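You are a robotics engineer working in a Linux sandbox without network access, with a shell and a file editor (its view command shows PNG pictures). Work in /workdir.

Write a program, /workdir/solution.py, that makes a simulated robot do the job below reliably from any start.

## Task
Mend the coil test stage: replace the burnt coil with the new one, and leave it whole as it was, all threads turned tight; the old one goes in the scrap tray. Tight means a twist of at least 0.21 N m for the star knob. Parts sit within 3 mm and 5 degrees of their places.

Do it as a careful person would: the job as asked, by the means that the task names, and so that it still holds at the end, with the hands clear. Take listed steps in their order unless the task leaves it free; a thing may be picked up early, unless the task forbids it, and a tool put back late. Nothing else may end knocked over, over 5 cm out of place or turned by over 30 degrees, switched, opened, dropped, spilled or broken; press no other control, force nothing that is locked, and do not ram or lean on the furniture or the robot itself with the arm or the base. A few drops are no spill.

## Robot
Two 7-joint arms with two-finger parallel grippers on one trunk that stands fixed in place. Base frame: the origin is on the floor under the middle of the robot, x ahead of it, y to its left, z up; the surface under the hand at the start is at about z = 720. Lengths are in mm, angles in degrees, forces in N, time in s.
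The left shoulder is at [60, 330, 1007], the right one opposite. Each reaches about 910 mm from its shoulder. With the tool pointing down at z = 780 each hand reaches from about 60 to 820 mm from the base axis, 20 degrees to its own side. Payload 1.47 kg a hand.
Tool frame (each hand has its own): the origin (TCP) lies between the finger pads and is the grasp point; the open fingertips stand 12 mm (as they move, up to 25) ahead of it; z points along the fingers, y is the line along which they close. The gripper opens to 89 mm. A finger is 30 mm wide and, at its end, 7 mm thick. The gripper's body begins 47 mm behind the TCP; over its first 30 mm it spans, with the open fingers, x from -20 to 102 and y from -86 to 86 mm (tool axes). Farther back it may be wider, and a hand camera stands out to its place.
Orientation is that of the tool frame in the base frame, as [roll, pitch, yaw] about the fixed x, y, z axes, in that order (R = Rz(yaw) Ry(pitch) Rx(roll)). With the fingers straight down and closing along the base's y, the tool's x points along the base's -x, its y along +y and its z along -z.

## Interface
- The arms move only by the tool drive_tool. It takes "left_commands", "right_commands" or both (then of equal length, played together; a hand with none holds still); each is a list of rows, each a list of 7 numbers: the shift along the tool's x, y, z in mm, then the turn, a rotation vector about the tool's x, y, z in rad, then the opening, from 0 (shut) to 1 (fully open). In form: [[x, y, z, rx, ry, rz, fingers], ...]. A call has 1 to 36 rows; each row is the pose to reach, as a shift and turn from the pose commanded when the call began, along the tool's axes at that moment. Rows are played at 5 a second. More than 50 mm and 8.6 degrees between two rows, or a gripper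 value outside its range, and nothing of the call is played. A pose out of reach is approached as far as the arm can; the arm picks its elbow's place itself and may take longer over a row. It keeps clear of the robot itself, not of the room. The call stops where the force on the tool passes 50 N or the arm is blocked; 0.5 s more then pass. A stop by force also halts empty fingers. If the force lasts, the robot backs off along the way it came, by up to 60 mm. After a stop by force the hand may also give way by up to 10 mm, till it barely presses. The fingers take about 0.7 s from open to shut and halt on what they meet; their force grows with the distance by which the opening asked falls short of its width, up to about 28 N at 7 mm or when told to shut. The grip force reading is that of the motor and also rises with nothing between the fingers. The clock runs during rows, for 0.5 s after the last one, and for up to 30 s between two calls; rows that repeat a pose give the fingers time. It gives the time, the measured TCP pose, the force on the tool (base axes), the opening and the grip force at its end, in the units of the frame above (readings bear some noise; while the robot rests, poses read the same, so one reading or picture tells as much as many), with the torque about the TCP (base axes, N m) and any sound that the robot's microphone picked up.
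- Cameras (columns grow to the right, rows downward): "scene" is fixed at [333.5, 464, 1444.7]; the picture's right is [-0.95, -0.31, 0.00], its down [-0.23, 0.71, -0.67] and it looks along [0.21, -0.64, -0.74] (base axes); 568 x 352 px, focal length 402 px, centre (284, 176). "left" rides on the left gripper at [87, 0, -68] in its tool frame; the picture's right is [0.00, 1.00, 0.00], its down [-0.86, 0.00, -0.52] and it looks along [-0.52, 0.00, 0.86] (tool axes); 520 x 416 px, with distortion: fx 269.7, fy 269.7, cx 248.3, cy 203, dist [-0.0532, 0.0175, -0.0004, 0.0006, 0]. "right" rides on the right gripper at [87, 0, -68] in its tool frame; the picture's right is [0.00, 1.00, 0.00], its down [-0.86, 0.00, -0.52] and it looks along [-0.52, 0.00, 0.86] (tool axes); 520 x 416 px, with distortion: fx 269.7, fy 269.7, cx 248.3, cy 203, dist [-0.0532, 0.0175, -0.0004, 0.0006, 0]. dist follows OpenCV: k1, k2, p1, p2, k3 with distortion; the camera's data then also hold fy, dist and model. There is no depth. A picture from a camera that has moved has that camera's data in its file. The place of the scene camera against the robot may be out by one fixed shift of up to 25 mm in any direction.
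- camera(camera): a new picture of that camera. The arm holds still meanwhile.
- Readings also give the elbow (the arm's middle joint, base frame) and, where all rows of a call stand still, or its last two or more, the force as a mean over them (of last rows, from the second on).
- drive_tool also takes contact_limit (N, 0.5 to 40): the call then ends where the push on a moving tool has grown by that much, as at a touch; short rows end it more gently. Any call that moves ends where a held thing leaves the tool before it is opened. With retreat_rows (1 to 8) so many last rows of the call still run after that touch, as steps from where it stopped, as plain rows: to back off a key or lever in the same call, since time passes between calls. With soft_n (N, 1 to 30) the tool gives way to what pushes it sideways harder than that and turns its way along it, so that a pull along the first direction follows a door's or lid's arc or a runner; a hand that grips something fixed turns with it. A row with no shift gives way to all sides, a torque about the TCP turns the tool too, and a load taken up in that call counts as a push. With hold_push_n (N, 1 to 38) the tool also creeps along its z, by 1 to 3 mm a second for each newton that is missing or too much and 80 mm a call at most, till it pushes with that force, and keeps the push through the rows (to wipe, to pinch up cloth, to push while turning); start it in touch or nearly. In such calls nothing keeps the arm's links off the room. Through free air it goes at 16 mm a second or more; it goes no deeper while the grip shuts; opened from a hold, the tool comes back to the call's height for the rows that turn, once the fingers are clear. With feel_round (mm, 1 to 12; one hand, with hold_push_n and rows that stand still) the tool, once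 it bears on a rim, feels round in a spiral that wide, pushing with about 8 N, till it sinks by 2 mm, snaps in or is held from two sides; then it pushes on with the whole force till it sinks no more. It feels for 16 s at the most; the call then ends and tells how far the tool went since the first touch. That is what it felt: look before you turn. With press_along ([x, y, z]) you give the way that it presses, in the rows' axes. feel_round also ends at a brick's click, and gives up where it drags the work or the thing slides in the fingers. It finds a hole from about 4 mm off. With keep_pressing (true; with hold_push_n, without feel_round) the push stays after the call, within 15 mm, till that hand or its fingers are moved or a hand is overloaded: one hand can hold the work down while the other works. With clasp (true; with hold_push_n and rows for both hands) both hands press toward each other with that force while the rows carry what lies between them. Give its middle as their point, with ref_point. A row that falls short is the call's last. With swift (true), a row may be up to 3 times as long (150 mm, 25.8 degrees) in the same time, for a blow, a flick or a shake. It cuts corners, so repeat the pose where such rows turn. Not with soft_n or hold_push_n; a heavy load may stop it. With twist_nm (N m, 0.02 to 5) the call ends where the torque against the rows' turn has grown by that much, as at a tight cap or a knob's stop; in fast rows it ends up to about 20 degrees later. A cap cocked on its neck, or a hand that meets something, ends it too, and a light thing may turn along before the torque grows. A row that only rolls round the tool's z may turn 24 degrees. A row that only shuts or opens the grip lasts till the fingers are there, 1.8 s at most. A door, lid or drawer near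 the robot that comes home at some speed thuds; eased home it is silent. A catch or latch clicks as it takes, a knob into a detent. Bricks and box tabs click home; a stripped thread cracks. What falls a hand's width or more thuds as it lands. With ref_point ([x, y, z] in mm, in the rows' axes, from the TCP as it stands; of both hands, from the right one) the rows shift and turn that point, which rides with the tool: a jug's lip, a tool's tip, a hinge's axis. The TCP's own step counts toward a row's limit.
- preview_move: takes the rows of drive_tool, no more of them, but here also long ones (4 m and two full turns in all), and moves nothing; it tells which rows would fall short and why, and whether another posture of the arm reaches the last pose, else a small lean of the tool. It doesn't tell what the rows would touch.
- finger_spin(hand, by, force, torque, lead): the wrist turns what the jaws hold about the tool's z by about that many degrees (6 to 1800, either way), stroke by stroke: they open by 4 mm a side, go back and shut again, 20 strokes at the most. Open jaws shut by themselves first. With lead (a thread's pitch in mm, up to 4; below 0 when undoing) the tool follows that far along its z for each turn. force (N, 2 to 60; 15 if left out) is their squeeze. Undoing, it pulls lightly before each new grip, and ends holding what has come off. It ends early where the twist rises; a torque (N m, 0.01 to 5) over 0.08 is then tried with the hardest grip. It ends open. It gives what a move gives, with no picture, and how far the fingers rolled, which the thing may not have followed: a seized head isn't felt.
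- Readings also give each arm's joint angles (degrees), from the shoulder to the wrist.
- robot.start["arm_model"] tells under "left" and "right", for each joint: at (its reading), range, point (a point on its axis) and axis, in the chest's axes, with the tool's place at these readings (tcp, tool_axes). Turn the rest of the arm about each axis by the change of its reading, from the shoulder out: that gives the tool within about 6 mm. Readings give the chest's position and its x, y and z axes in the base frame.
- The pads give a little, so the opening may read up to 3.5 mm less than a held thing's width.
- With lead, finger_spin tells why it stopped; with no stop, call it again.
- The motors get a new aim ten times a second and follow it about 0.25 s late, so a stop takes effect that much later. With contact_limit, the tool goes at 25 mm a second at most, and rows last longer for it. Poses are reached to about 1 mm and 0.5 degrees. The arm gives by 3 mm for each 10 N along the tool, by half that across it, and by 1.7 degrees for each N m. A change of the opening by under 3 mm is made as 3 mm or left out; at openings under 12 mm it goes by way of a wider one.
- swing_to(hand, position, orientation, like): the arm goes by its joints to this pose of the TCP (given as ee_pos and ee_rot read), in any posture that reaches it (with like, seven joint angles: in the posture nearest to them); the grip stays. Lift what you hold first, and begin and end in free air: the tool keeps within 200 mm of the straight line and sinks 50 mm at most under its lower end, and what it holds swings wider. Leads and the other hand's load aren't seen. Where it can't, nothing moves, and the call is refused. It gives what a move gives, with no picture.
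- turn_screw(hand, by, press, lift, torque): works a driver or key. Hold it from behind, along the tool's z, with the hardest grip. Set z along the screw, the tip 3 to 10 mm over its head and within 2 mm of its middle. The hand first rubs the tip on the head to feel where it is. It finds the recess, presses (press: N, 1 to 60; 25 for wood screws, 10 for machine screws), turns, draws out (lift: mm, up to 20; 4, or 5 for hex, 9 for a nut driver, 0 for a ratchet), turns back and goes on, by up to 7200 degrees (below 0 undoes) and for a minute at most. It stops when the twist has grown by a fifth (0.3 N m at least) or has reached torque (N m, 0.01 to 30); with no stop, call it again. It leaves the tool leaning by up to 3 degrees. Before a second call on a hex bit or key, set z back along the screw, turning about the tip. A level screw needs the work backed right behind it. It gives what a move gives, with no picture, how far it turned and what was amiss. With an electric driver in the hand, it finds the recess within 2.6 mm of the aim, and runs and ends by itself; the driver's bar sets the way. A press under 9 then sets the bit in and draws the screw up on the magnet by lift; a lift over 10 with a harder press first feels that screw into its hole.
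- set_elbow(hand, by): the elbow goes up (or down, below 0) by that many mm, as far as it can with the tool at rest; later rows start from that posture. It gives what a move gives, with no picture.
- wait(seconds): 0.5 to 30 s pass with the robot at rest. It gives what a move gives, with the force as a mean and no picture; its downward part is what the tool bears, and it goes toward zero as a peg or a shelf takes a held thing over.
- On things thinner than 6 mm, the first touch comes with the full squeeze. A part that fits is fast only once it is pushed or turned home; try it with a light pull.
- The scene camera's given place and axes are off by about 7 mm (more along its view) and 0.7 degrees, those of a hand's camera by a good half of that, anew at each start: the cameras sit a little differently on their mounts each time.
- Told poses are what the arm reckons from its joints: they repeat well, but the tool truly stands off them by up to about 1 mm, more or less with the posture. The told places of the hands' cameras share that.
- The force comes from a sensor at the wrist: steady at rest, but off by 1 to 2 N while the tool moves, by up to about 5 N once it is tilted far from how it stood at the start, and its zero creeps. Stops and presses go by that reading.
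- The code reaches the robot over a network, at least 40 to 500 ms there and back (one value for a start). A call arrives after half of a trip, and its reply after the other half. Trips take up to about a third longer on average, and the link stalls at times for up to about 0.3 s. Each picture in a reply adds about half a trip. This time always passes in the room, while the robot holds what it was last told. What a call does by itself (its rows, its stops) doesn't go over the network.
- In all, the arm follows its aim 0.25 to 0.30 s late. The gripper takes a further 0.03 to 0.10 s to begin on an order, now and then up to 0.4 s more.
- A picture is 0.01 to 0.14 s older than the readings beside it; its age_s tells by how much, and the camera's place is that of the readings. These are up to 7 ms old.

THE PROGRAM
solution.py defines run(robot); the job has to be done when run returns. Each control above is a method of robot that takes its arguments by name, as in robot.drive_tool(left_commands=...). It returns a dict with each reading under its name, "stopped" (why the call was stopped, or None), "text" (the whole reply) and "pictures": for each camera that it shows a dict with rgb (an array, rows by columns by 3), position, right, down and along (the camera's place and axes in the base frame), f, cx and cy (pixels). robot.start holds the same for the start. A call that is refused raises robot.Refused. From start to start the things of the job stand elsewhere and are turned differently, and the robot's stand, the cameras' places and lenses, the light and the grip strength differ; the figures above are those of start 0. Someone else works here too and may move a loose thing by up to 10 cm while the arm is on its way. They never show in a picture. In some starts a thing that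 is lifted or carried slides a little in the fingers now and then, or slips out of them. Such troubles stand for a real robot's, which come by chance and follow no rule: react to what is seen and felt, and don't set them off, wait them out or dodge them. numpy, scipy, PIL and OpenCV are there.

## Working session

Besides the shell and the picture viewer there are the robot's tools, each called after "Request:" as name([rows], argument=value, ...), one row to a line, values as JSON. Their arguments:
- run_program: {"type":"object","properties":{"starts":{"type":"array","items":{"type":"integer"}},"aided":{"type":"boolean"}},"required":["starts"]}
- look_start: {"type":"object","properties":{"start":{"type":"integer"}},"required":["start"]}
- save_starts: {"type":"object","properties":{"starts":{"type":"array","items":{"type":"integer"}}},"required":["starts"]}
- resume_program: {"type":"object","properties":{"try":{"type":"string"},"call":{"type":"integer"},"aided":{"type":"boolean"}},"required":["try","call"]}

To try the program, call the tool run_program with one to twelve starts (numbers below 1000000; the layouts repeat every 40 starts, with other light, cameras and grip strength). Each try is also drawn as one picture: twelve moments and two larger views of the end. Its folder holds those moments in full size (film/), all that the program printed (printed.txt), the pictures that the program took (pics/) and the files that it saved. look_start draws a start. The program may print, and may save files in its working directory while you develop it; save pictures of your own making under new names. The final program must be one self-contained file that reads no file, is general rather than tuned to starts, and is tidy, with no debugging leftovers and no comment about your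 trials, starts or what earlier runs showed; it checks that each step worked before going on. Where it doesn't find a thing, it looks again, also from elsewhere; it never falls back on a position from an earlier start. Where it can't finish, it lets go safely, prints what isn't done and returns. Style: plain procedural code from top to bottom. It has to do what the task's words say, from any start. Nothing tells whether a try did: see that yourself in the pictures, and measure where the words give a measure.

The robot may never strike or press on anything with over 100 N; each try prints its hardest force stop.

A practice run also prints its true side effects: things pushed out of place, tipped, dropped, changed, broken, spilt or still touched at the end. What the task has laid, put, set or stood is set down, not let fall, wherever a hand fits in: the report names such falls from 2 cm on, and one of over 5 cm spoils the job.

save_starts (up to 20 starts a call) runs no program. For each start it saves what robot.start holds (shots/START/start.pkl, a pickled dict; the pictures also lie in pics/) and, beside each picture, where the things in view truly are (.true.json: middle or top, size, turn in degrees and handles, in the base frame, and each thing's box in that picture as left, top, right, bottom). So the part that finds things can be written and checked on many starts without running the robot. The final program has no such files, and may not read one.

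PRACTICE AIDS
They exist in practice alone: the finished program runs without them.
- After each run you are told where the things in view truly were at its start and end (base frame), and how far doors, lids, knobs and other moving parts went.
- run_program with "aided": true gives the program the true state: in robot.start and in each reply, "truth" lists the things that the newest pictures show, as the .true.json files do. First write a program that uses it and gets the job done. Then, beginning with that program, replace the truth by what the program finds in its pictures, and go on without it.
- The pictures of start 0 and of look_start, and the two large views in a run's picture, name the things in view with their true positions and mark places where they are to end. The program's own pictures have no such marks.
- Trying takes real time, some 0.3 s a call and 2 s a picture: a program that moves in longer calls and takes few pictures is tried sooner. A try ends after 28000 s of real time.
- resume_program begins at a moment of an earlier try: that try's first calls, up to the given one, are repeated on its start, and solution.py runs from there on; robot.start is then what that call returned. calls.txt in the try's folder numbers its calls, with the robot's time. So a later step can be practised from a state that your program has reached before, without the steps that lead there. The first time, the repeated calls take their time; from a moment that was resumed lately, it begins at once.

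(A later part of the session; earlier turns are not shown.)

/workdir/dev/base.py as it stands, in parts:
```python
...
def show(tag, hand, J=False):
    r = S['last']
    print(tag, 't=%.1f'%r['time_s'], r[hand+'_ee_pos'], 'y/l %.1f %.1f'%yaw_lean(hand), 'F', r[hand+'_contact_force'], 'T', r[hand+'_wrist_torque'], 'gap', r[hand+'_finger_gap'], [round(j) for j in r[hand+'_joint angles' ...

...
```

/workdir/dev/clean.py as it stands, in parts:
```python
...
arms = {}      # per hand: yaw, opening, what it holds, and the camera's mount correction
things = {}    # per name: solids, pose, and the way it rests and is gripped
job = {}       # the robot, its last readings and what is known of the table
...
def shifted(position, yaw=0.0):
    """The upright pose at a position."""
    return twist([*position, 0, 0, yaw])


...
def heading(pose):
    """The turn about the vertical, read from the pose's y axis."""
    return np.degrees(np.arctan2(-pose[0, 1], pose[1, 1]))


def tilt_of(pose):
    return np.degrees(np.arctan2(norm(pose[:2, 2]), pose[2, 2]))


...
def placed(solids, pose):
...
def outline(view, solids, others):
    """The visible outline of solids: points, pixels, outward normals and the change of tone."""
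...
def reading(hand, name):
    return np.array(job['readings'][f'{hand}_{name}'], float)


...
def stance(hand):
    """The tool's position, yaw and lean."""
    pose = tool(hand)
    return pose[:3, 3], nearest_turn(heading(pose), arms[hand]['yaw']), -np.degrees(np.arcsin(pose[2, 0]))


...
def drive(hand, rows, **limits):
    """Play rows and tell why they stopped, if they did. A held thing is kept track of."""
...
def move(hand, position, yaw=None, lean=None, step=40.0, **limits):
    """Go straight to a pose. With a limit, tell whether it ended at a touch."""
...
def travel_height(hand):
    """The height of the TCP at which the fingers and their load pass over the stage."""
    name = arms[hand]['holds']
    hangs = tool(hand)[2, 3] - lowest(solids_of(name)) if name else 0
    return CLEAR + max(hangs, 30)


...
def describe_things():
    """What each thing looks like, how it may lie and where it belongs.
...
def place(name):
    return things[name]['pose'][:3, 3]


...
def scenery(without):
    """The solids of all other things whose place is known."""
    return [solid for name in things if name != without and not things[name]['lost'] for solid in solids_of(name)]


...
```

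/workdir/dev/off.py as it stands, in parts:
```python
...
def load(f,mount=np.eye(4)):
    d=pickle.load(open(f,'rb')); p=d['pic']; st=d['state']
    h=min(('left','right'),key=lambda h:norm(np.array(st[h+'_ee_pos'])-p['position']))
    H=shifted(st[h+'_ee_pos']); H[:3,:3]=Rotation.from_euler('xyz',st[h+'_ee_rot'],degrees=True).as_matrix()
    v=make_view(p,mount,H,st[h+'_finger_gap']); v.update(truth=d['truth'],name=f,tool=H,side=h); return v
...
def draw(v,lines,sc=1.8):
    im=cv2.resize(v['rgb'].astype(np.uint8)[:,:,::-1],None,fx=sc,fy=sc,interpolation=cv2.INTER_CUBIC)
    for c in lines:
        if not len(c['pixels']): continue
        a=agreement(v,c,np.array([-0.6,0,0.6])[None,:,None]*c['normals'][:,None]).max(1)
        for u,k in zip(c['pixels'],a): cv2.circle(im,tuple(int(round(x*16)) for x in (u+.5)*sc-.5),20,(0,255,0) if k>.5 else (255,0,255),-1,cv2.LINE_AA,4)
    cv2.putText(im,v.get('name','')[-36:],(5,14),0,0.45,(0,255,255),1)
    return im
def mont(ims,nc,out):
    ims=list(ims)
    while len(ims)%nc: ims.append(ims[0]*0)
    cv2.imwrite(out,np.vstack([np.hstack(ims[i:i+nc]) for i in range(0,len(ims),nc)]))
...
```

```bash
    if found['score'] > SEEN:
        things[name].update(found, lost=False)
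    return found['score'] > SEEN


def sighting(view, name, guess, slacks, axes=np.eye(4), search=15):
    """The best fit of a thing near a guessed pose. A further slack has to earn its freedom."""
    solids, others, fits = things[name]['solids'], scenery(name), []
    for rank, slack in enumerate(slacks):
        for turn in (0, 18, 36, 54) if 'knob' in name else (0,):
            pose, score = fit(view, solids, guess @ shifted((0, 0, 0), turn), others,
                              (*slack[:5], 20) if 'knob' in name else slack, axes, search)
            fits.append({'pose': pose, 'score': score - 0.04 * rank})
    return best_of(fits)


def lying_slacks(name, pose):
    """On open table a thing lies flat; on or against other things it may lie anyhow."""
    crowded = overlap(placed(things[name]['solids'], pose), scenery(name)) > -8
    return [RESTING, TUMBLED] if crowded and 'seat' in things[name] else [RESTING]


def refit(view, name):
    """The sighting of a thing close to where it is thought to be."""
    pose = things[name]['pose']
    if on_seat(name):
        return sighting(view, name, pose, [THREADED if 'knob' in name else SEATED])
    return sighting(view, name, pose, lying_slacks(name, pose))


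def guesses(view, name, way):
    """Likely poses of a thing that lies in one way, best first, each with how far off it may be in pixels."""
    thing, others, found = things[name], scenery(name), []
    size, above = thing['patch']
    for middle, area in blobs(view, thing['colour'], others):
        point = on_level(view, middle, TABLE + way['height'] + above) - above * UP
        pixels = size * view['lens'][0, 0] / apply(inv(view['camera']), point + above * UP)[2]
        if not could_lie_at(name, point) or not 0.4 < np.sqrt(area) / pixels < 2.4:
            continue
        search = max(12, 0.3 * pixels)
        for yaw in np.arange(0, way['period'], thing['step']):
            pose = shifted(point, yaw) @ twist([0, 0, 0, *way['turn']])
            for pose in supported(view, thing['solids'], pose, others) if 'seat' in thing else [pose]:
                line = outline(view, placed(thing['solids'], pose), [])
                if len(line['points']) >= 20 and line['shown'] > 0.5:
                    found.append((best_shift(view, line, search)[1], pose, search))
    return [guess[1:] for guess in sorted(found, key=lambda guess: -guess[0])]


def spot(view, name):
    """The best sighting of a thing anywhere in a view."""
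    thing, found = things[name], []
    for way in thing['ways']:
        for pose, search in guesses(view, name, way)[:3 if 'knob' in name else 8]:
            found.append(dict(way, **sighting(view, name, pose, lying_slacks(name, pose), search=search)))
    if 'seat' in thing and thing['pose'] is not None and norm((place(name) - seat(name)[:3, 3])[:2]) < 40:
        found.append(dict(thing['ways'][0], **sighting(view, name, seat(name),
                                                       [THREADED if 'knob' in name else SEATED])))
    bearers = scenery(name) + table_solids()
    return best_of([one for one in found if -6 < overlap(placed(thing['solids'], one['pose']), bearers) < 6])


def locate(view, name):
    """Find a thing in a view, first of all where it is thought to be; tell whether it is there."""
    found = best_of([]) if things[name]['lost'] else refit(view, name)
    if found['score'] < (SEEN if on_seat(name) else SURE):
        found = best_of([dict(found, score=found['score'] + 0.02), spot(view, name)])
    things[name]['lost'] = not believe(name, found)
    return not things[name]['lost']


def look(hand):
    """A view from a hand's camera. It also follows the held thing and the stage, where that is near."""
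    command('wait', seconds=0.5)
    arm = arms[hand]
    picture = command('camera', camera=hand)['pictures'][hand]
    view = make_view(picture, arm['mount'], tool(hand), reading(hand, 'finger_gap'))
    name = arm['holds']
    if name:
        axes = shifted((0, 0, 0), heading(tool(hand)))
        arm['sees_load'] = believe(name, sighting(view, name, tool(hand) @ arm['in_hand'],
                                                  [GRIPPED, PIVOTED], axes, 24))
        arm['in_hand'] = inv(tool(hand)) @ things[name]['pose']
    if arm['calibrated'] and norm((tool(hand)[:3, 3] - place('stage'))[:2]) < 90:
        found = sighting(view, 'stage', things['stage']['pose'], [RESTING], search=12)
        if found['score'] > SEEN:
            set_stage(found['pose'])
    return view


def within_reach(hand, position, yaw, lean):
    """The position, drawn toward the shoulder as far as need be."""
    position = np.array(position, float)
    while not reaches(hand, position, yaw, lean):
        position += 0.005 * (shoulder(hand) - position) * [1, 1, 0]
    return position


def lookouts(name):
    """Poses to look from: above where a thing was last, then all over the table."""
    if things[name]['pose'] is not None:
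        last = np.array([max(place(name)[0], 380), place(name)[1], TABLE + 190])
        hand = min(SIDE, key=lambda side: norm(last - shoulder(side)) + 100 * arms[side]['resting'])
        for turn in (0, 110, -110):
            yaw = middle_yaw(hand, last) + turn
            yield hand, within_reach(hand, last, yaw, 0), yaw
    for hand, side in SIDE.items():
        for x, y, z, yaw in ((560, -20, 240, -180), (520, -260, 250, -180), (600, -330, 220, -25),
                             (470, -220, 290, -12), (420, -40, 250, -20)):
            yield hand, np.array([x, y * side, TABLE + z]), yaw * side


def search(name):
    """Look from one place after another till a thing is found; a doubtful sighting waits for more views."""
    things[name]['lost'] = True
    found = best_of([])
    for count, (hand, position, yaw) in enumerate(lookouts(name)):
        travel(hand, position, yaw, 0)
        open_fingers(hand, 89)
        found = best_of([found, spot(look(hand), name)])
        if found['score'] > SURE - 0.025 * count and believe(name, found):
            return
    raise Mishap(f'the {name} is nowhere to be seen')


def calibrate_camera(hand):
    """View the whole stage from four poses, and learn from that how the hand's camera is mounted."""
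    middle, side = middle_yaw(hand, place('stage')), SIDE[hand]
    views = []
    for yaw, height, lean in ((middle + 85 * side, 160, -12), (-180 * side, 180, -12),
                              (-180 * side, 146, 0), (middle - 85 * side, 160, -12)):
        travel(hand, within_reach(hand, place('stage') + height * UP, yaw, lean), yaw, lean)
        views.append(look(hand))
    parts = [solid for name in things if on_seat(name)
             for solid in placed(things[name]['solids'], shifted(things[name]['seat']))]
    centred = [solid for solid in parts if solid['material'] == 'brass']
    loose = [solid for solid in parts if solid['material'] != 'brass']
    mount, pose, score = calibrate(views, things['stage']['solids'] + centred, loose, things['stage']['pose'])
    if score < SEEN:
        raise Mishap(f"the {hand} camera's views of the stage don't agree")
    arms[hand].update(mount=mount, calibrated=True)
    set_stage(pose)


def survey():
    """Find the stage, the tray and the new coil, calibrate both cameras and see where the table is bare."""
    describe_things()
    for arm in arms.values():
        arm['calibrated'] = False
    raise_hands()
    views = [look(hand) for hand in SIDE]
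    for name in ('stage', 'tray', 'new coil'):
        if not believe(name, best_of([spot(view, name) for view in views])):
            search(name)
        if name == 'stage':
            things[name]['pose'] = shifted(place(name), nearest_turn(heading(things[name]['pose']), 0, 180))
            for part in ('burnt coil', 'clamp', 'near knob', 'far knob'):
                things[part].update(pose=seat(part), lost=False)
    for hand in sorted(SIDE, key=lambda side: -norm(place('stage') - shoulder(side))):
        calibrate_camera(hand)
    travel(hand, apply(things['stage']['pose'], (-185, 0, 240)), -180 * SIDE[hand], 0)
    job['front'] = look(hand)


def bare_spots(wanted, load):
    """Points of the table in front of the stage: first those near a wanted one where it looks bare."""
    view = job['front']
    tone = cv2.GaussianBlur(view['tone'], (0, 0), 1.2) * TONE_WEIGHTS
    edges = norm(np.dstack(np.gradient(tone, axis=(0, 1))), axis=2)
    odd = norm(tone[..., :2] - TONE_WEIGHTS[:2] * TONES['table'][:2], axis=2)
    clutter = (np.maximum(edges - 0.05, 0) + np.maximum(odd - 0.35, 0)).astype(np.float32)
    half_x, half_y, _ = np.abs(np.concatenate([solid['edges'][:, 0] for solid in load])).max(0) + 15
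    patch = np.stack(np.meshgrid(np.arange(-half_x, half_x, 2), np.arange(-half_y, half_y, 2), [0]), -1)[:, :, 0]
    points = apply(things['stage']['pose'], [(x, y, 0) for x in range(-290, -129, 10) for y in range(-260, 261, 10)])
    costs = []
    for point in points:
        pixels = project(view, patch + point)
        unsure = sample(clutter, pixels).max() + 0.2 * (~in_picture(view, pixels)).mean()
        costs.append(norm((point - wanted) * [2, 1, 0]) + 3000 * unsure)
    return points[np.argsort(costs)]


E
cat > src/5_job.py <<'E'
# ---------------------------------------------------------------- picking up

def grasp_point(name, pose, yaw, lean):
    """Where the TCP goes to grip a thing at a pose; a leaning finger's corner stays up."""
    thing = things[name]
    pads = apply(pose, thing['grip']) + 8 * np.sin(np.radians(abs(lean))) * UP
    return pads - (fingertip(thing['width']) - thing['depth']) * tool_pose(pads, yaw, lean)[:3, 2]


def facing(name):
    """The yaw at which the jaws sit flat on a thing, and at which leaning the hand would raise it."""
    pose = things[name]['pose']
    if 0 < things[name]['tilt'] < 180:
        return np.degrees(np.arctan2(-pose[1, 2], -pose[0, 2]))
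    return heading(pose)


def grip_yaws(name, hand):
    """The yaws within the wrist's range at which the jaws sit flat on a thing."""
    period, middle = min(things[name]['period'], 180), middle_yaw(hand, place(name))
    yaws = nearest_turn(facing(name), middle, period) + period * np.arange(-4, 5)
    return yaws[np.abs(yaws - middle) < 150]


def serves(hand, name, pose, yaw, lean):
    """Whether a hand can grip a thing at a pose and lift it from there."""
    position = grasp_point(name, pose, yaw, lean)
    return reaches(hand, position + (CLEAR + things[name]['height'] - pose[2, 3]) * UP, yaw, lean)


def plan_strokes(name):
    """The hand, lean, middle yaw and length of the strokes that turn a knob on its stud."""
    pose = seat(name)
    hand = min(SIDE, key=lambda side: norm(pose[:3, 3] - shoulder(side)) - 5 * SIDE[side])
    middle = middle_yaw(hand, pose[:3, 3])
    for lean, span in ((0, 216), (-6, 144), (-10, 144), (-10, 108), (-14, 108), (-14, 72)):
        if all(serves(hand, name, pose, middle + part * span, lean) for part in (-0.6, 0.6)):
            return hand, lean, middle, span
    raise Mishap(f'the {name} is out of reach')


def suits(name, hand, lean, goal):
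    """Whether a hand that takes a thing up at a lean can bring it straight to its goal."""
    if not upright(name):
        return False
    if 'knob' in name and (goal is not None or on_seat(name)):
        return (hand, lean) == plan_strokes(name)[:2]
    return goal is None or serves(hand, name, goal, -180 * SIDE[hand], lean)


def plan_grasp(name, goal):
    """The best hand, yaw and lean to grip a thing with; one that has toppled wants room to be turned."""
    thing, options = things[name], []
    for hand in SIDE:
        for lean in range(24 if thing['tilt'] else 0, -31, -2):
            detour = 60 * (not suits(name, hand, lean, goal)) + 4 * arms[hand]['resting']
            for yaw in grip_yaws(name, hand):
                backward = thing['period'] == 360 and abs(nearest_turn(yaw - facing(name), 0)) > 90
                effort = abs(yaw - middle_yaw(hand, place(name))) / 30 - lean + 60 * backward + detour
                if serves(hand, name, thing['pose'], yaw, lean):
                    options.append((effort, hand, yaw, lean))
    if not options:
        raise Mishap(f'the {name} is out of reach')
    best, obstacles = (np.inf,), scenery(name) + table_solids()
    for effort, hand, yaw, lean in sorted(options):
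        if effort < best[0]:
            pose = tool_pose(grasp_point(name, thing['pose'], yaw, lean), yaw, lean)
            cramped = max(0, overlap(placed(hand_solids(thing['opening']), pose), obstacles) + 1.5)
            best = min(best, (effort + 20 * cramped, hand, yaw, lean))
    return best[1:]


def hover_over(name, goal):
    """Bring a hand above a thing and see that it still lies as thought: the hand, yaw and lean."""
    thing = things[name]
    for _ in range(5):
        if thing['lost']:
            search(name)
        hand, yaw, lean = plan_grasp(name, goal)
        before, state = place(name), (thing['tilt'], on_seat(name))
        open_fingers(hand, thing['opening'])
        travel(hand, grasp_point(name, thing['pose'], yaw, lean) + HOVER * UP, yaw, lean)
        if locate(look(hand), name) and norm(place(name) - before) < 10 and (thing['tilt'], on_seat(name)) == state:
            flat = nearest_turn(facing(name), yaw, min(thing['period'], 180))
            if abs(flat - yaw) < 19:
                return hand, flat, lean
    raise Mishap(f"the {name} can't be made out from close by")


def come_down(hand, name, yaw, lean):
    """Lower the open fingers round a thing."""
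    position = grasp_point(name, things[name]['pose'], yaw, lean)
    move(hand, position + 30 * UP, yaw, lean)
    cross_to(hand, position, yaw, lean)
    settle(hand, position, yaw, lean, 0.8)


def close_on(hand, name):
    """Shut the fingers and check that a thing of the right width is between them."""
    arms[hand]['opening'] = 0
    drive(hand, np.zeros((2, 6)))
    if not -4 < reading(hand, 'finger_gap') - things[name]['width'] < 3:
        open_fingers(hand, things[name]['opening'])
        move(hand, stance(hand)[0] + HOVER * UP, step=15)
        raise Mishap(f'the fingers missed the {name}')


def take_hold(hand, name):
    arms[hand].update(holds=name, in_hand=inv(tool(hand)) @ things[name]['pose'], lean=stance(hand)[2])


def ease_off(hand):
    """Give way to the sideways force on the tool."""
    command('wait', seconds=0.5)
    move(hand, stance(hand)[0] + (0.1 * reading(hand, 'contact_force') * [1, 1, 0]).clip(-1, 1))


def lift(hand, by):
    """Draw the held thing straight up, easing off sideways where it binds."""
    name, top = arms[hand]['holds'], stance(hand)[0][2] + by
    for _ in range(4):
        if not move(hand, np.array([*stance(hand)[0][:2], top]), step=4, contact_limit=12):
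            return
        ease_off(hand)
    open_fingers(hand, things[name]['opening'])
    things[name]['lost'] = True
    raise Mishap(f'the {name} is stuck')


def take_up(name, goal=None):
    """Take a thing up: the hand that holds it, and whether that grip will do at the goal."""
    hand, yaw, lean = hover_over(name, goal)
    will_do = suits(name, hand, lean, goal)
    if 'knob' in name and on_seat(name):
        unscrew(hand, name)
    else:
        come_down(hand, name, yaw, lean)
        close_on(hand, name)
        take_hold(hand, name)
        lift(hand, things[name]['entry'] + 5)
    return hand, will_do


def fetch(name, goal):
    """Take a thing up for its goal; one that lies badly is first laid better. Tell which hand holds it."""
    for _ in range(6):
        hand, will_do = take_up(name, goal)
        if will_do:
            return hand
        put_on_table(hand)
    raise Mishap(f"the {name} can't be set upright")


# ---------------------------------------------------------------- setting down

def level_lean(hand):
    """The lean that brings the held thing upright, or as near to that as the table allows."""
    arm = arms[hand]
    held, tilt = arm['in_hand'], things[arm['holds']]['tilt']
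    lean = arm['lean'] - tilt if tilt else np.degrees(np.arctan2(-held[0, 2], -held[2, 2]))
    return float(np.clip(lean, -55, 20))


def carrying_stance(hand, position, yaw):
    """The tool's position, yaw and lean that hold the thing level at a position."""
    lean = level_lean(hand)
    return position - tool_pose(position, yaw, lean)[:3, :3] @ arms[hand]['in_hand'][:3, 3], yaw, lean


def load_solids(hand, yaw):
    """The solids of the held thing and of the hand, were the thing to stand on the origin."""
    thing = things[arms[hand]['holds']]
    pose = tool_pose(*carrying_stance(hand, np.zeros(3), yaw))
    pose[2, 3] -= lowest(placed(thing['solids'], pose @ arms[hand]['in_hand']))
    return placed(thing['solids'], pose @ arms[hand]['in_hand']), placed(hand_solids(thing['opening']), pose), pose


def touch_down(hand, position, yaw, lean, start, within):
    """Lower the tool from some way above a position till its load bears: how far above it that is."""
    cross_to(hand, position + start * UP, yaw, lean)
    settle(hand, position + start * UP, yaw, lean, within)
    if not move(hand, stance(hand)[0] - (start + 10) * UP, step=1.5, contact_limit=4):
        raise Mishap(f"nothing bears the {arms[hand]['holds']}")
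    return stance(hand)[0][2] - position[2]


def let_go(hand, level):
    """Open the fingers, back off and see how the thing has come to lie; its origin should be at a level."""
    name = arms[hand]['holds']
    thing = things[name]
    open_fingers(hand, thing['opening'])
    thing.update(pose=shifted((*place(name)[:2], level), heading(thing['pose'])), lost=bool(thing['tilt']))
    move(hand, stance(hand)[0] + HOVER * UP, step=15)
    if thing['tilt']:
        cross_to(hand, np.array([*place(name)[:2], CLEAR + 10]), stance(hand)[1], 0)
    if not locate(look(hand), name):
        raise Mishap(f"the {name} isn't where it was set down")


def set_down(hand, point, yaw):
    """Set the held thing down on a point of a level surface."""
    name, lean = arms[hand]['holds'], level_lean(hand)
    position = point + load_solids(hand, yaw)[2][:3, 3]
    if things[name]['tilt']:
        cross_to(hand, np.array([*position[:2], CLEAR + 50]), yaw, 0)
    if touch_down(hand, position, yaw, lean, 20, 2) > 13:
        raise Mishap(f'something lies under the {name}')
    let_go(hand, point[2] + things[name]['height'])


def put_on_table(hand):
    """Set the held thing down on a bare spot. A hand that has to lean far does so toward its own side."""
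    name, lean = arms[hand]['holds'], level_lean(hand)
    yaw, wanted = -180 * SIDE[hand], apply(things['stage']['pose'], things[name]['parking'])
    if lean < -16:
        yaw, wanted = -90 * SIDE[hand], np.array([place('stage')[0] - 190, -60 * SIDE[hand], TABLE])
    (load, gripper, pose), obstacles = load_solids(hand, yaw), scenery(name) + job['blocked']
    for point in bare_spots(wanted, load):
        if (reaches(hand, np.array([*(point + pose[:3, 3])[:2], CLEAR + 50]), yaw, lean)
                and overlap(placed(load, shifted(point)), obstacles) < -35
                and overlap(placed(gripper, shifted(point)), obstacles) < -12):
            try:
                return set_down(hand, point, yaw)
            finally:
                if arms[hand]['holds']:
                    job['blocked'] += placed(load, shifted(point))
    raise Mishap(f'there is no room on the table for the {name}')


def tray_goal():
    return shifted(place('tray') + 29 * UP)


def put_in_tray(hand):
    """Set the held thing down in the middle of the tray."""
    yaw = -180 * SIDE[hand]
    for _ in range(3):
        before = place('tray')
        cross_to(hand, *carrying_stance(hand, np.array([*before[:2], CLEAR + 25]), yaw))
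        if not locate(look(hand), 'tray'):
            break
        if norm(place('tray') - before) < 15:
            return set_down(hand, place('tray') + 4 * UP, yaw)
    raise Mishap("the tray isn't where it was")


def hold_over_seat(hand, height, yaw):
    """Bring the held thing to a height above its seat, and see there how it sits in the fingers."""
    name = arms[hand]['holds']
    cross_to(hand, *carrying_stance(hand, seat(name)[:3, 3] + height * UP, yaw))
    look(hand)
    if not arms[hand]['sees_load']:
        raise Mishap(f"the {name} doesn't sit in the fingers as it should")


def square_yaw(hand):
    """The yaw that lines the held thing up with its seat."""
    name = arms[hand]['holds']
    yaw = stance(hand)[1] + heading(seat(name)) - heading(things[name]['pose'])
    return nearest_turn(yaw, -180 * SIDE[hand], 180)


def put_on_stage(hand):
    """Lower the held coil or clamp into its seat, feeling to either side where it doesn't enter."""
    name = arms[hand]['holds']
    entry = things[name]['entry']
    nudges = [(0, 0), (0, 0), (0, 0.7), (0, -0.7), (0, 1.4), (0, -1.4)]
    if name == 'clamp':
        nudges = [(0, 0), (0, 0), (1.2, 0), (-1.2, 0), (0, 1.2), (0, -1.2)]
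    for nudge in nudges:
        hold_over_seat(hand, entry + 14, square_yaw(hand))
        goal = apply(seat(name), (*nudge, 0))
        high = touch_down(hand, *carrying_stance(hand, goal, square_yaw(hand)), entry + 3, 0.4)
        for _ in range(4):
            if 2.5 < high < entry - 3:
                ease_off(hand)
                move(hand, stance(hand)[0] - (high + 4) * UP, step=1.5, contact_limit=6)
                high = place(name)[2] - goal[2]
        if high <= 2.5:
            return let_go(hand, goal[2])
        lift(hand, entry + 5 - high)
    raise Mishap(f"the {name} doesn't go into its seat")


# ---------------------------------------------------------------- turning the knobs

def turn(hand, angle, lean, pace, pivot=(0, 0, 16.5), **limits):
    """Turn about the vertical through a point of the tool frame; shut fingers follow the thread.

    It tells whether a limit ended the turn, and how far the hand went.
    """
    axis = tool_pose((0, 0, 0), 0, lean)[2, :3]
    lead = PITCH / 360 if arms[hand]['opening'] == 0 else 0
    count = int(abs(angle) / pace) + 1
    rows = []
    for part in angle * np.arange(1, count + 1) / count:
        spin = np.radians(part) * axis
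        rows.append([*(pivot - Rotation.from_rotvec(spin).apply(pivot) + lead * part * axis), *spin])
    before = stance(hand)[1]
    stopped = drive(hand, np.round(rows, 6), **limits)
    arms[hand]['yaw'] = before + angle / 2
    arms[hand]['yaw'] = stance(hand)[1]
    if stopped and not limits:
        raise Mishap(f'the {hand} arm was {stopped}')
    return bool(stopped), abs(arms[hand]['yaw'] - before)


def grip_again(hand, name, rise, yaw, lean):
    """Open, turn back to a yaw and grip a knob that stands some way up its stud.

    It tells the wrist's torque about the vertical before the fingers shut.
    """
    open_fingers(hand, things[name]['opening'])
    turn(hand, yaw - stance(hand)[1], lean, 8 if lean else 22)
    things[name]['pose'] = shifted(seat(name)[:3, 3] + rise * UP, yaw)
    move(hand, grasp_point(name, things[name]['pose'], yaw, lean), yaw, lean)
    idle = reading(hand, 'wrist_torque')[2]
    close_on(hand, name)
    return idle


def comes_off(hand):
    """Pull lightly on the gripped knob; one that is off its thread comes up."""
    return not move(hand, stance(hand)[0] + 10 * UP, step=2, contact_limit=6)


def unscrew(hand, name):
    """Turn a knob off its stud, with the hand above it, till it can be lifted."""
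    _, lean, middle, span = plan_strokes(name)
    yaw = nearest_turn(facing(name), middle - span / 2, 36)
    rise = float(np.clip(place(name)[2] - seat(name)[2, 3], 0, TRAVEL))
    things[name]['pose'] = shifted(seat(name)[:3, 3] + rise * UP)
    come_down(hand, name, yaw, lean)
    for _ in range(3200 // span):
        grip_again(hand, name, rise, yaw, lean)
        turn(hand, span, lean, 8 if lean else 22)
        rise = min(rise + PITCH * span / 360, TRAVEL)
        things[name]['pose'] = shifted(seat(name)[:3, 3] + rise * UP, yaw + span)
        take_hold(hand, name)
        if comes_off(hand):
            return
        arms[hand]['holds'] = None
    open_fingers(hand, things[name]['opening'])
    raise Mishap(f"the {name} doesn't come off")


def start_thread(hand, yaw, span):
    """Set the held knob on its stud and give it a first turn that takes."""
    name = arms[hand]['holds']
    for nudge in ((0, 0), (0, 0), (1.5, 0), (-1.5, 0), (0, 1.5), (0, -1.5)):
        hold_over_seat(hand, 22, yaw)
        if abs(touch_down(hand, *carrying_stance(hand, apply(seat(name), (*nudge, TRAVEL)), yaw), 5, 0.4)) < 3:
            move(hand, stance(hand)[0] - 0.6 * UP)
            turn(hand, -span, stance(hand)[2], 8, arms[hand]['in_hand'][:3, 3], twist_nm=0.15)
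        if not comes_off(hand):
            return
    raise Mishap(f"the {name} doesn't take on its thread")


def tighten(hand, lean, idle):
    """Turn on in small steps till the twist is high enough; tell the most that the knob took."""
    most = last = 0
    for _ in range(18):
        turn(hand, -3, lean, 8)
        last, before = reading(hand, 'wrist_torque')[2] - idle, last
        most = max(most, (last + before) / 2)
        if most >= TIGHT:
            break
    return most


def screw_on(hand):
    """Screw the held knob down on its stud till it is tight."""
    name = arms[hand]['holds']
    _, lean, middle, span = plan_strokes(name)
    yaw = middle + span / 2
    start_thread(hand, yaw, span)
    turned, snug, twist_held = span, False, 0
    for _ in range(3200 // span):
        rise = max(TRAVEL - PITCH * turned / 360, 0)
        idle = grip_again(hand, name, rise, yaw, lean)
        if snug:
            twist_held = tighten(hand, lean, idle)
            snug = twist_held > 0.15
            if twist_held >= TIGHT:
                break
        else:
            snug, angle = turn(hand, -span, lean, 7 if lean or rise < 1.5 else 22, twist_nm=0.11)
            turned += angle
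    take_hold(hand, name)
    let_go(hand, seat(name)[2, 3] + rise)
    if twist_held < 0.26 or rise > 2:
        raise Mishap(f"the {name} doesn't go down tight")
    print(f'The {name} is tight at {twist_held:.2f} N m.')


# ---------------------------------------------------------------- the job

def is_home(name):
    """Whether a thing sits in its seat, with room to spare on what the task allows."""
    off = inv(seat(name)) @ things[name]['pose']
    askew = 0 if 'knob' in name else abs(nearest_turn(heading(off), 0, 180))
    return on_seat(name) and norm(off[:2, 3]) < 1.8 and abs(off[2, 3]) < 3 and askew < 2.5


def in_tray(name):
    inside = apply(inv(things['tray']['pose']), place(name))
    return not things[name]['lost'] and np.abs(inside[:2]).max() < 40 and inside[2] < 35


def park(name):
    put_on_table(take_up(name)[0])


def scrap(name):
    if things['tray']['lost']:
        search('tray')
    put_in_tray(fetch(name, tray_goal()))
    if not in_tray(name):
        raise Mishap(f"the {name} isn't in the tray")


def mount(name):
    hand = fetch(name, seat(name))
    if 'knob' in name:
        screw_on(hand)
    else:
        put_on_stage(hand)
    if not is_home(name):
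        raise Mishap(f"the {name} doesn't sit right")


def empty_hands():
    """Set down whatever a hand still holds."""
    for hand, arm in arms.items():
        for _ in range(4):
            if arm['holds']:
                try:
                    put_on_table(hand)
                except (Mishap, job['robot'].Refused) as mishap:
                    print(f'Trouble while setting down: {mishap}.')


def attempt(action, *names):
    """Do a step, and after a mishap do it again; tell whether it worked."""
    for _ in range(8):
        try:
            action(*names)
            return True
        except (Mishap, job['robot'].Refused) as mishap:
            print(f'Trouble: {mishap}.')
            empty_hands()
    return False


def run(robot):
    job.update(robot=robot, readings=robot.start, blocked=[])
    for hand in SIDE:
        arms[hand] = {'yaw': 0.0, 'opening': 89, 'holds': None, 'resting': False, 'mount': np.eye(4)}
    steps = [('find the stage, the tray and the new coil', survey),
             ('take the near knob off', park, 'near knob'),
             ('take the far knob off', park, 'far knob'),
             ('take the clamp off', park, 'clamp'),
             ('put the burnt coil in the tray', scrap, 'burnt coil'),
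             ('seat the new coil', mount, 'new coil'),
             ('put the clamp back', mount, 'clamp'),
             ('screw the far knob tight', mount, 'far knob'),
             ('screw the near knob tight', mount, 'near knob')]
    while steps and attempt(*steps[0][1:]):
        steps.pop(0)
    if all([attempt(rest, hand) for hand in SIDE]):
        attempt(raise_hands)
    print('Not done: ' + '; '.join(step[0] for step in steps) + '.' if steps else 'The stage is mended.')
E
sed -i "s/^import cv2$/import cv2/" src/1_head.py; sh dev/build.sh
```

```text
1321 dev/clean.py
```

```bash
cd /workdir && sed -i 's/cross_to(hand, np.array(\[\*place(name)\[:2\], CLEAR + 10\]), stance(hand)\[1\], 0)/cross_to(hand, np.array([*place(name)[:2], travel_height(hand)]), stance(hand)[1], 0)/' src/5_job.py && cat > dev/hook.py <<'E'


# ---- development hooks
import pickle as _pk, time as _tm, traceback as _tb
_LOG=[]; _n=[0]; _T={}
def _log(*a):
    s='%6.1f '%job['readings']['time_s']+' '.join(str(x) for x in a); _LOG.append(s)
    with open('log.txt','a') as f: f.write(s+'\n')
def _r(x,n=1): return np.round(np.asarray(x,float),n).tolist()
_command=command
def command(control,**kw):
    r=_command(control,**kw)
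    for k in r:
        if 'out of reach' in k or 'sound' in k or 'heard' in k: _log('!!!',k,r[k])
    held=[a['holds'] for a in arms.values() if a['holds']]
    for t in r.get('truth') or []:
        key=t['name']
        if key in ('new coil','burnt coil','coil clamp','scrap tray','star knob'):
            old=_T.setdefault(key,[]); c=np.array([*t['centre'],t['tilt']])
            if min([norm(o-c) for o in old[-(6 if key=='star knob' else 1):]],default=9)>3:
                old.append(c)
                if not (held and held[0][-4:] in key and t['tilt']<4) or 'left the' in (r.get('stopped') or ''): _log('    TRUTH',key,t['centre'],t['yaw'],t['tilt'],'held',held)
            elif key=='star knob':
                i=int(np.argmin([norm(o-c) for o in old])); old.append(old.pop(i))
    if control=='camera':
        _n[0]+=1; job['truth']=r.get('truth')
        _pk.dump({'pic':r['pictures'][kw['camera']],'truth':r.get('truth'),'state':{k:v for k,v in job['readings'].items() if k not in('pictures','truth','text')},
                  'things':{n:(t['pose'],t['lost'],[w['turn'] for w in t['ways']].index(t['turn'])) for n,t in things.items()},'arms':arms},open('v%03d.pkl'%_n[0],'wb'))
    elif control!='wait':
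        h=kw.get('hand') or ('left' if 'left_commands' in kw else 'right'); fr=[f.name for f in _tb.extract_stack()[-8:-1] if not f.name.startswith('_') and f.name not in('drive','command')]
        _log('/'.join(fr[-3:]),h[0],_r(reading(h,'ee_pos')),'y%.1f l%.1f'%stance(h)[1:],'g%.1f'%reading(h,'finger_gap'),'F',_r(reading(h,'contact_force')),'Tz',reading(h,'wrist_torque')[2],'J',[int(j) for j in reading(h,'joint angles')],(r['stopped'] or '')[:75])
    return r
def _tell(tag,name,found,t0):
    P=found.get('pose'); tn={'near knob':'star knob','far knob':'star knob','clamp':'coil clamp','tray':'scrap tray'}.get(name,name)
    T=[t for t in job.get('truth') or [] if t['name']==tn]
    if P is not None and T: T=[min(T,key=lambda t:norm(np.array(t['centre'])-P[:3,3]))]
    _log('  SEE v%03d'%_n[0],tag,name,'%.2f'%found['score'],'' if P is None else (_r(P[:3,3]),_r(heading(P)),'tilt',_r(tilt_of(P))),'TRUE',[(t['centre'],t['yaw'],t['tilt']) for t in T],'%.1fs'%(_tm.process_time()-t0))
_look=look
def look(hand):
    t0=_tm.process_time()
    try: return _look(hand)
    finally:
        _log('LOOK v%03d'%_n[0],hand,'stage',None if things['stage']['pose'] is None else (_r(place('stage')[:2]),_r(heading(things['stage']['pose']),2)))
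        if arms[hand]['holds']: _tell('held %s'%arms[hand].get('sees_load'),arms[hand]['holds'],things[arms[hand]['holds']],t0)
def _wrap(f):
    def _g(view,name):
        t0=_tm.process_time(); found=f(view,name); _tell(f.__name__,name,found,t0); return found
    return _g
refit=_wrap(refit); spot=_wrap(spot)
_plan=plan_grasp
def plan_grasp(name,goal):
    t0=_tm.process_time(); r=_plan(name,goal); _log('  PLAN',name,r[0],_r(r[1]),r[2],'way',things[name]['tilt'],'%.1fs'%(_tm.process_time()-t0)); return r
_print=print
def print(*a): _log('PRINT',*a); _print('t=%.0f'%job['readings']['time_s'],*a)
E
cat > dev/drop.py <<'E'

_cross=cross_to; _D={'n':0}
def cross_to(hand,position,yaw,lean):
    if 'rng' not in _D: _D['rng']=np.random.default_rng(int(abs(job['robot'].start['pictures']['scene']['position'][0])*1000)+DROP_SEED)
    rng=_D['rng']; name=arms[hand]['holds']; here,y0,l0=stance(hand)
    if name and not things[name]['tilt'] and norm((position-here)[:2])>60 and _D.get(name,0)<2 and _D['n']<DROP_MAX and rng.random()<DROP_P[name[-4:]]:
        _D['n']+=1; _D[name]=_D.get(name,0)+1
        safe=travel_height(hand); f=rng.uniform(0.0,1.0); move(hand,np.array([*here[:2],safe]))
        p=here+(position-here)*f; p[2]=safe+rng.uniform(8,25); move(hand,p,y0+(yaw-y0)*f,l0)
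        w=np.radians([rng.uniform(-8,8),rng.uniform(-8,8),0])*(3 if 'knob' in name else DROP_TILT); g=(things[name]['width']+5)/89; v=rng.uniform(-12,12,2)
        rows=[[*(v*k),0,*(w*min(k,3)/3),0 if k<4 else g] for k in range(1,7)]
        _log('PRINT FORCED DROP',name,_r(p))
        command('drive_tool',**{hand+'_commands':[[float(x) for x in r] for r in rows]})
        command('drive_tool',**{hand+'_commands':[[0,0,0,*map(float,-w*k/3),g] for k in (1,2,3)]})
        drive(hand,np.zeros((2,6)))
    return _cross(hand,position,yaw,lean)
E
cat > dev/build.sh <<'E'
#!/bin/sh
cd /workdir; cat src/[1-9]_*.py > dev/clean.py
if [ "$1" = clean ]; then cp dev/clean.py solution.py
elif [ "$1" = drop ]; then (cat dev/clean.py dev/hook.py; echo "DROP_SEED=0; DROP_MAX=${5:-4}; DROP_TILT=${6:-2}; DROP_P={'knob':$2,'coil':$3,'lamp':$4}"; cat dev/drop.py) > solution.py
else cat dev/clean.py dev/hook.py > solution.py; fi
python3 -m pyflakes dev/clean.py 2>/dev/null; python3 -c "import ast;ast.parse(open('/workdir/solution.py').read())"; wc -l dev/clean.py
E
cat > dev/show.py <<'E'
# show.py out.png scale ncols start:vNo:name[:spot|refit] ...   draws the sighting with per-point agreement
exec(open('/workdir/dev/off.py').read())
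TN={'near knob':'star knob','far knob':'star knob','clamp':'coil clamp','tray':'scrap tray'}
def restore(f):
    d=pickle.load(open(f,'rb')); describe_things()
    for n,x in d['things'].items():
        things[n].update(pose=x[0],lost=x[1])
        if len(x)>2: things[n].update(things[n]['ways'][x[2]])
        elif 'knob' in n and x[0] is not None: things[n]['pose']=x[0]@shifted((0,0,0),-90)
    arms.clear(); arms.update(d['arms'])
    v=load(f); v=load(f,arms[v['side']]['mount']); return v
def pkl(s,n): return sorted(glob.glob(f'/workdir/runs/*_start{s}/v{int(n):03d}.pkl' if '_' not in s else f'/workdir/runs/{s}/v{int(n):03d}.pkl'))[-1]
if __name__=='__main__':
  ims=[]
  for a in sys.argv[4:]:
    s,n,name,*how=a.split(':'); v=restore(pkl(s,n)); t0=time.time()
    r=(refit if how==['refit'] else spot)(v,name); lines=[]
    print(a,round(r['score'],2),r.get('tilt'),'pose' in r and (r['pose'][:3,3].round(1),round(tilt_of(r['pose']))),[(t['centre'],t['yaw'],t['tilt']) for t in v['truth'] or [] if t['name']==TN.get(name,name)],'%.1fs'%(time.time()-t0))
    if 'pose' in r: lines.append(outline(v,placed(things[name]['solids'],r['pose']),scenery(name)))
    ims.append(draw(v,lines,float(sys.argv[2])))
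  mont(ims,int(sys.argv[3]),sys.argv[1])
E
export OMP_NUM_THREADS=1 OPENBLAS_NUM_THREADS=1; python3 dev/show.py dev/a.png 0.9 3 "014_start166:13:near knob" "014_start166:14:near knob" "014_start166:15:near knob" "164:35:near knob" "164:36:near knob" "015_start166:1:near knob" "015_start166:5:near knob" "015_start166:6:near knob"
```

```text
014_start166:13:near knob 0.87 180.0 (array([462.1, 238. , 729. ]), 180) [([462.0, 236.0, 729.0], 176.0, 180), ([668.0, 0.0, 803.0], -90.0, 0)] 3.0s
014_start166:14:near knob 0.99 180.0 (array([461.5, 236.3, 729. ]), 180) [([462.0, 236.0, 729.0], 176.0, 180), ([668.0, 0.0, 803.0], -90.0, 0)] 2.1s
014_start166:15:near knob 0.96 180.0 (array([461.4, 236.4, 729. ]), 180) [([462.0, 236.0, 729.0], 176.0, 180), ([668.0, 0.0, 803.0], -90.0, 0)] 2.2s
164:35:near knob 0.93 180.0 (array([405.1,  87.1, 729. ]), 180) [([405.0, 87.0, 729.0], -52.0, 180), ([668.0, 100.0, 803.0], 85.0, 0)] 2.4s
164:36:near knob 0.96 180.0 (array([405.4,  87.1, 729. ]), 180) [([405.0, 87.0, 729.0], -52.0, 180), ([668.0, 100.0, 803.0], 85.0, 0)] 1.4s
015_start166:1:near knob 0.93 180.0 (array([461.8, 237.8, 729. ]), 180) [([462.0, 236.0, 729.0], 176.0, 180), ([668.0, 0.0, 803.0], -90.0, 0)] 1.7s
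015_start166:5:near knob 0.88 90.0 (array([430.5,  76.4, 735. ]), 90) [([431.0, 77.0, 735.0], -175.0, 90), ([668.0, 0.0, 803.0], -90.0, 0)] 1.7s
015_start166:6:near knob 0.96 90.0 (array([430.5,  77.4, 735. ]), 90) [([431.0, 77.0, 735.0], -175.0, 90), ([668.0, 0.0, 803.0], -90.0, 0)] 1.9s
```

```bash
cd /workdir && sh dev/build.sh drop 0.6 0.4 0.4 5
```

```text
1321 dev/clean.py
```

Request:
run_program(starts=[200,202,205], aided=true)

```text
start 200: the program ran to its end; ended at 438 s after 236 calls; force stops 0; side effects: none; picture: runs/017_start200/film.png
truly, at the start (base frame, mm): new coil middle [478.0, -278.0, 745.0], turned -180.0 degrees; coil clamp middle [615.0, -100.0, 799.0], turned -90.0 degrees; star knob middle [562.0, -100.0, 803.0], turned -90.0 degrees; star knob middle [668.0, -100.0, 803.0], turned -90.0 degrees; burnt coil middle [615.0, -100.0, 761.0], turned -90.0 degrees; scrap top [473.0, 105.0, 724.0], turned -60.0 degrees; scrap tray middle [473.0, 105.0, 735.0], turned -60.0 degrees
truly, at the end (base frame, mm): new coil middle [478.0, -278.0, 745.0], turned -180.0 degrees; coil clamp middle [615.0, -100.0, 799.0], turned -90.0 degrees; star knob middle [475.0, -168.0, 729.0], turned 128.0 degrees; star knob middle [569.0, -55.0, 747.0], turned 144.0 degrees; burnt coil middle [615.0, -100.0, 761.0], turned -90.0 degrees; scrap top [473.0, 105.0, 724.0], turned -60.0 degrees; scrap tray middle [473.0, 105.0, 735.0], turned -60.0 degrees; terminal block middle [545.0, -515.0, 741.0], turned -90.0 degrees; blue relay middle [615.0, -515.0, 744.0], turned -90.0 degrees; leaflet middle [853.0, -115.0, 853.0], turned -97.0 degrees; left parts holder middle [580.0, -545.0, 728.0], turned -90.0 degrees;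 blue relay middle [545.0, -575.0, 744.0], turned 0.0 degrees
t=355 Trouble: the far knob slipped out of the fingers.
t=376 Trouble: the right hand met something on its way down.
t=384 Trouble: the right hand met something on its way down.
t=392 Trouble: the right hand met something on its way down.
t=399 Trouble: the right hand met something on its way down.
t=407 Trouble: the right hand met something on its way down.
t=415 Trouble: the right hand met something on its way down.
t=423 Trouble: the right hand met something on its way down.
t=438 Not done: take the far knob off; take the clamp off; put the burnt coil in the tray; seat the new coil; put the clamp back; screw the far knob tight; screw the near knob tight.

start 202: the program ran to its end; ended at 1130 s after 646 calls; force stops 0; side effects: none; picture: runs/017_start202/film.png
truly, at the start (base frame, mm): new coil middle [533.0, 6.0, 745.0], turned -169.0 degrees; coil clamp middle [665.0, 100.0, 799.0], turned -90.0 degrees; star knob middle [612.0, 100.0, 803.0], turned -90.0 degrees; star knob middle [718.0, 100.0, 803.0], turned -90.0 degrees; burnt coil middle [665.0, 100.0, 761.0], turned -90.0 degrees; scrap top [684.0, 359.0, 724.0], turned -80.0 degrees; scrap tray middle [684.0, 359.0, 735.0], turned -80.0 degrees
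truly, at the end (base frame, mm): new coil middle [664.0, 101.0, 761.0], turned -90.0 degrees; coil clamp middle [665.0, 100.0, 799.0], turned -90.0 degrees; star knob middle [612.0, 100.0, 803.0], turned -134.0 degrees; star knob middle [718.0, 100.0, 803.0], turned -13.0 degrees; burnt coil middle [685.0, 361.0, 749.0], turned -90.0 degrees; terminal block middle [595.0, -315.0, 741.0], turned -90.0 degrees; blue relay middle [595.0, -375.0, 744.0], turned 0.0 degrees; blue relay middle [665.0, -315.0, 744.0], turned -90.0 degrees; left parts holder middle [630.0, -345.0, 728.0], turned -90.0 degrees; yellow fuse middle [665.0, -375.0, 741.0], turned 0.0 degrees; scrap tray middle [684.0, 359.0, 735.0], turned -80.0 degrees
t=188 Trouble: the near knob slipped out of the fingers.
t=250 Trouble: the near knob slipped out of the fingers.
t=296 Trouble: the near knob can't be made out from close by.
t=332 Trouble: the near knob can't be made out from close by.
t=368 Trouble: the near knob can't be made out from close by.
t=544 Trouble: row 1 steps farther than a row can; nothing moved.
t=553 Trouble while setting down: the far knob slipped out of the fingers.
t=642 Trouble: the clamp slipped out of the fingers.
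t=964 The far knob is tight at 0.36 N m.
t=1117 The near knob is tight at 0.39 N m.
t=1130 The stage is mended.

start 205: the program ran to its end; ended at 1295 s after 685 calls; force stops 0; side effects: none; picture: runs/017_start205/film.png
truly, at the start (base frame, mm): new coil middle [532.0, -28.0, 745.0], turned -103.0 degrees; coil clamp middle [665.0, 100.0, 799.0], turned -90.0 degrees; star knob middle [612.0, 100.0, 803.0], turned -90.0 degrees; star knob middle [718.0, 100.0, 803.0], turned -90.0 degrees; burnt coil middle [665.0, 100.0, 761.0], turned -90.0 degrees; scrap top [512.0, 242.0, 724.0], turned -115.0 degrees; scrap tray middle [512.0, 242.0, 735.0], turned -115.0 degrees; terminal block middle [595.0, -315.0, 741.0], turned -90.0 degrees; red magnet middle [515.0, 650.0, 730.0], turned -90.0 degrees; blue relay middle [665.0, -315.0, 744.0], turned -90.0 degrees; blue relay middle [595.0, -375.0, 744.0], turned 0.0 degrees; left parts holder middle [630.0, -345.0, 728.0], turned -90.0 degrees; thumb nut middle [645.0, 655.0, 727.0], turned -90.0 degrees; yellow fuse middle [665.0, -375.0, 741.0], turned 0.0 degrees; blue magnet middle [530.0, 705.0, 730.0], turned -90.0 degrees
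truly, at the end (base frame, mm): new coil middle [665.0, 100.0, 761.0], turned 90.0 degrees; coil clamp middle [666.0, 100.0, 799.0], turned -90.0 degrees; star knob middle [612.0, 100.0, 803.0], turned 80.0 degrees; star knob middle [718.0, 100.0, 803.0], turned 83.0 degrees; burnt coil middle [377.0, 331.0, 749.0], turned 89.0 degrees; scrap top [376.0, 334.0, 724.0], turned 171.0 degrees; terminal block middle [595.0, -315.0, 741.0], turned -90.0 degrees; scrap tray middle [376.0, 334.0, 735.0], turned 171.0 degrees; blue relay middle [595.0, -375.0, 744.0], turned 0.0 degrees; blue relay middle [665.0, -315.0, 744.0], turned -90.0 degrees; left parts holder middle [630.0, -345.0, 728.0], turned -90.0 degrees; yellow fuse middle [665.0, -375.0, 741.0], turned 0.0 degrees
t=348 Trouble: the far knob slipped out of the fingers.
t=414 Trouble: the left hand met something on its way down.
t=448 Trouble: the right hand met something on its way down.
t=475 Trouble: the right hand met something on its way down.
t=617 Trouble: the burnt coil slipped out of the fingers.
t=690 Trouble: the new coil slipped out of the fingers.
t=723 Trouble: the new coil slipped out of the fingers.
t=884 Trouble: the far knob slipped out of the fingers.
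t=1130 The far knob is tight at 0.35 N m.
t=1283 The near knob is tight at 0.35 N m.
t=1295 The stage is mended.
```

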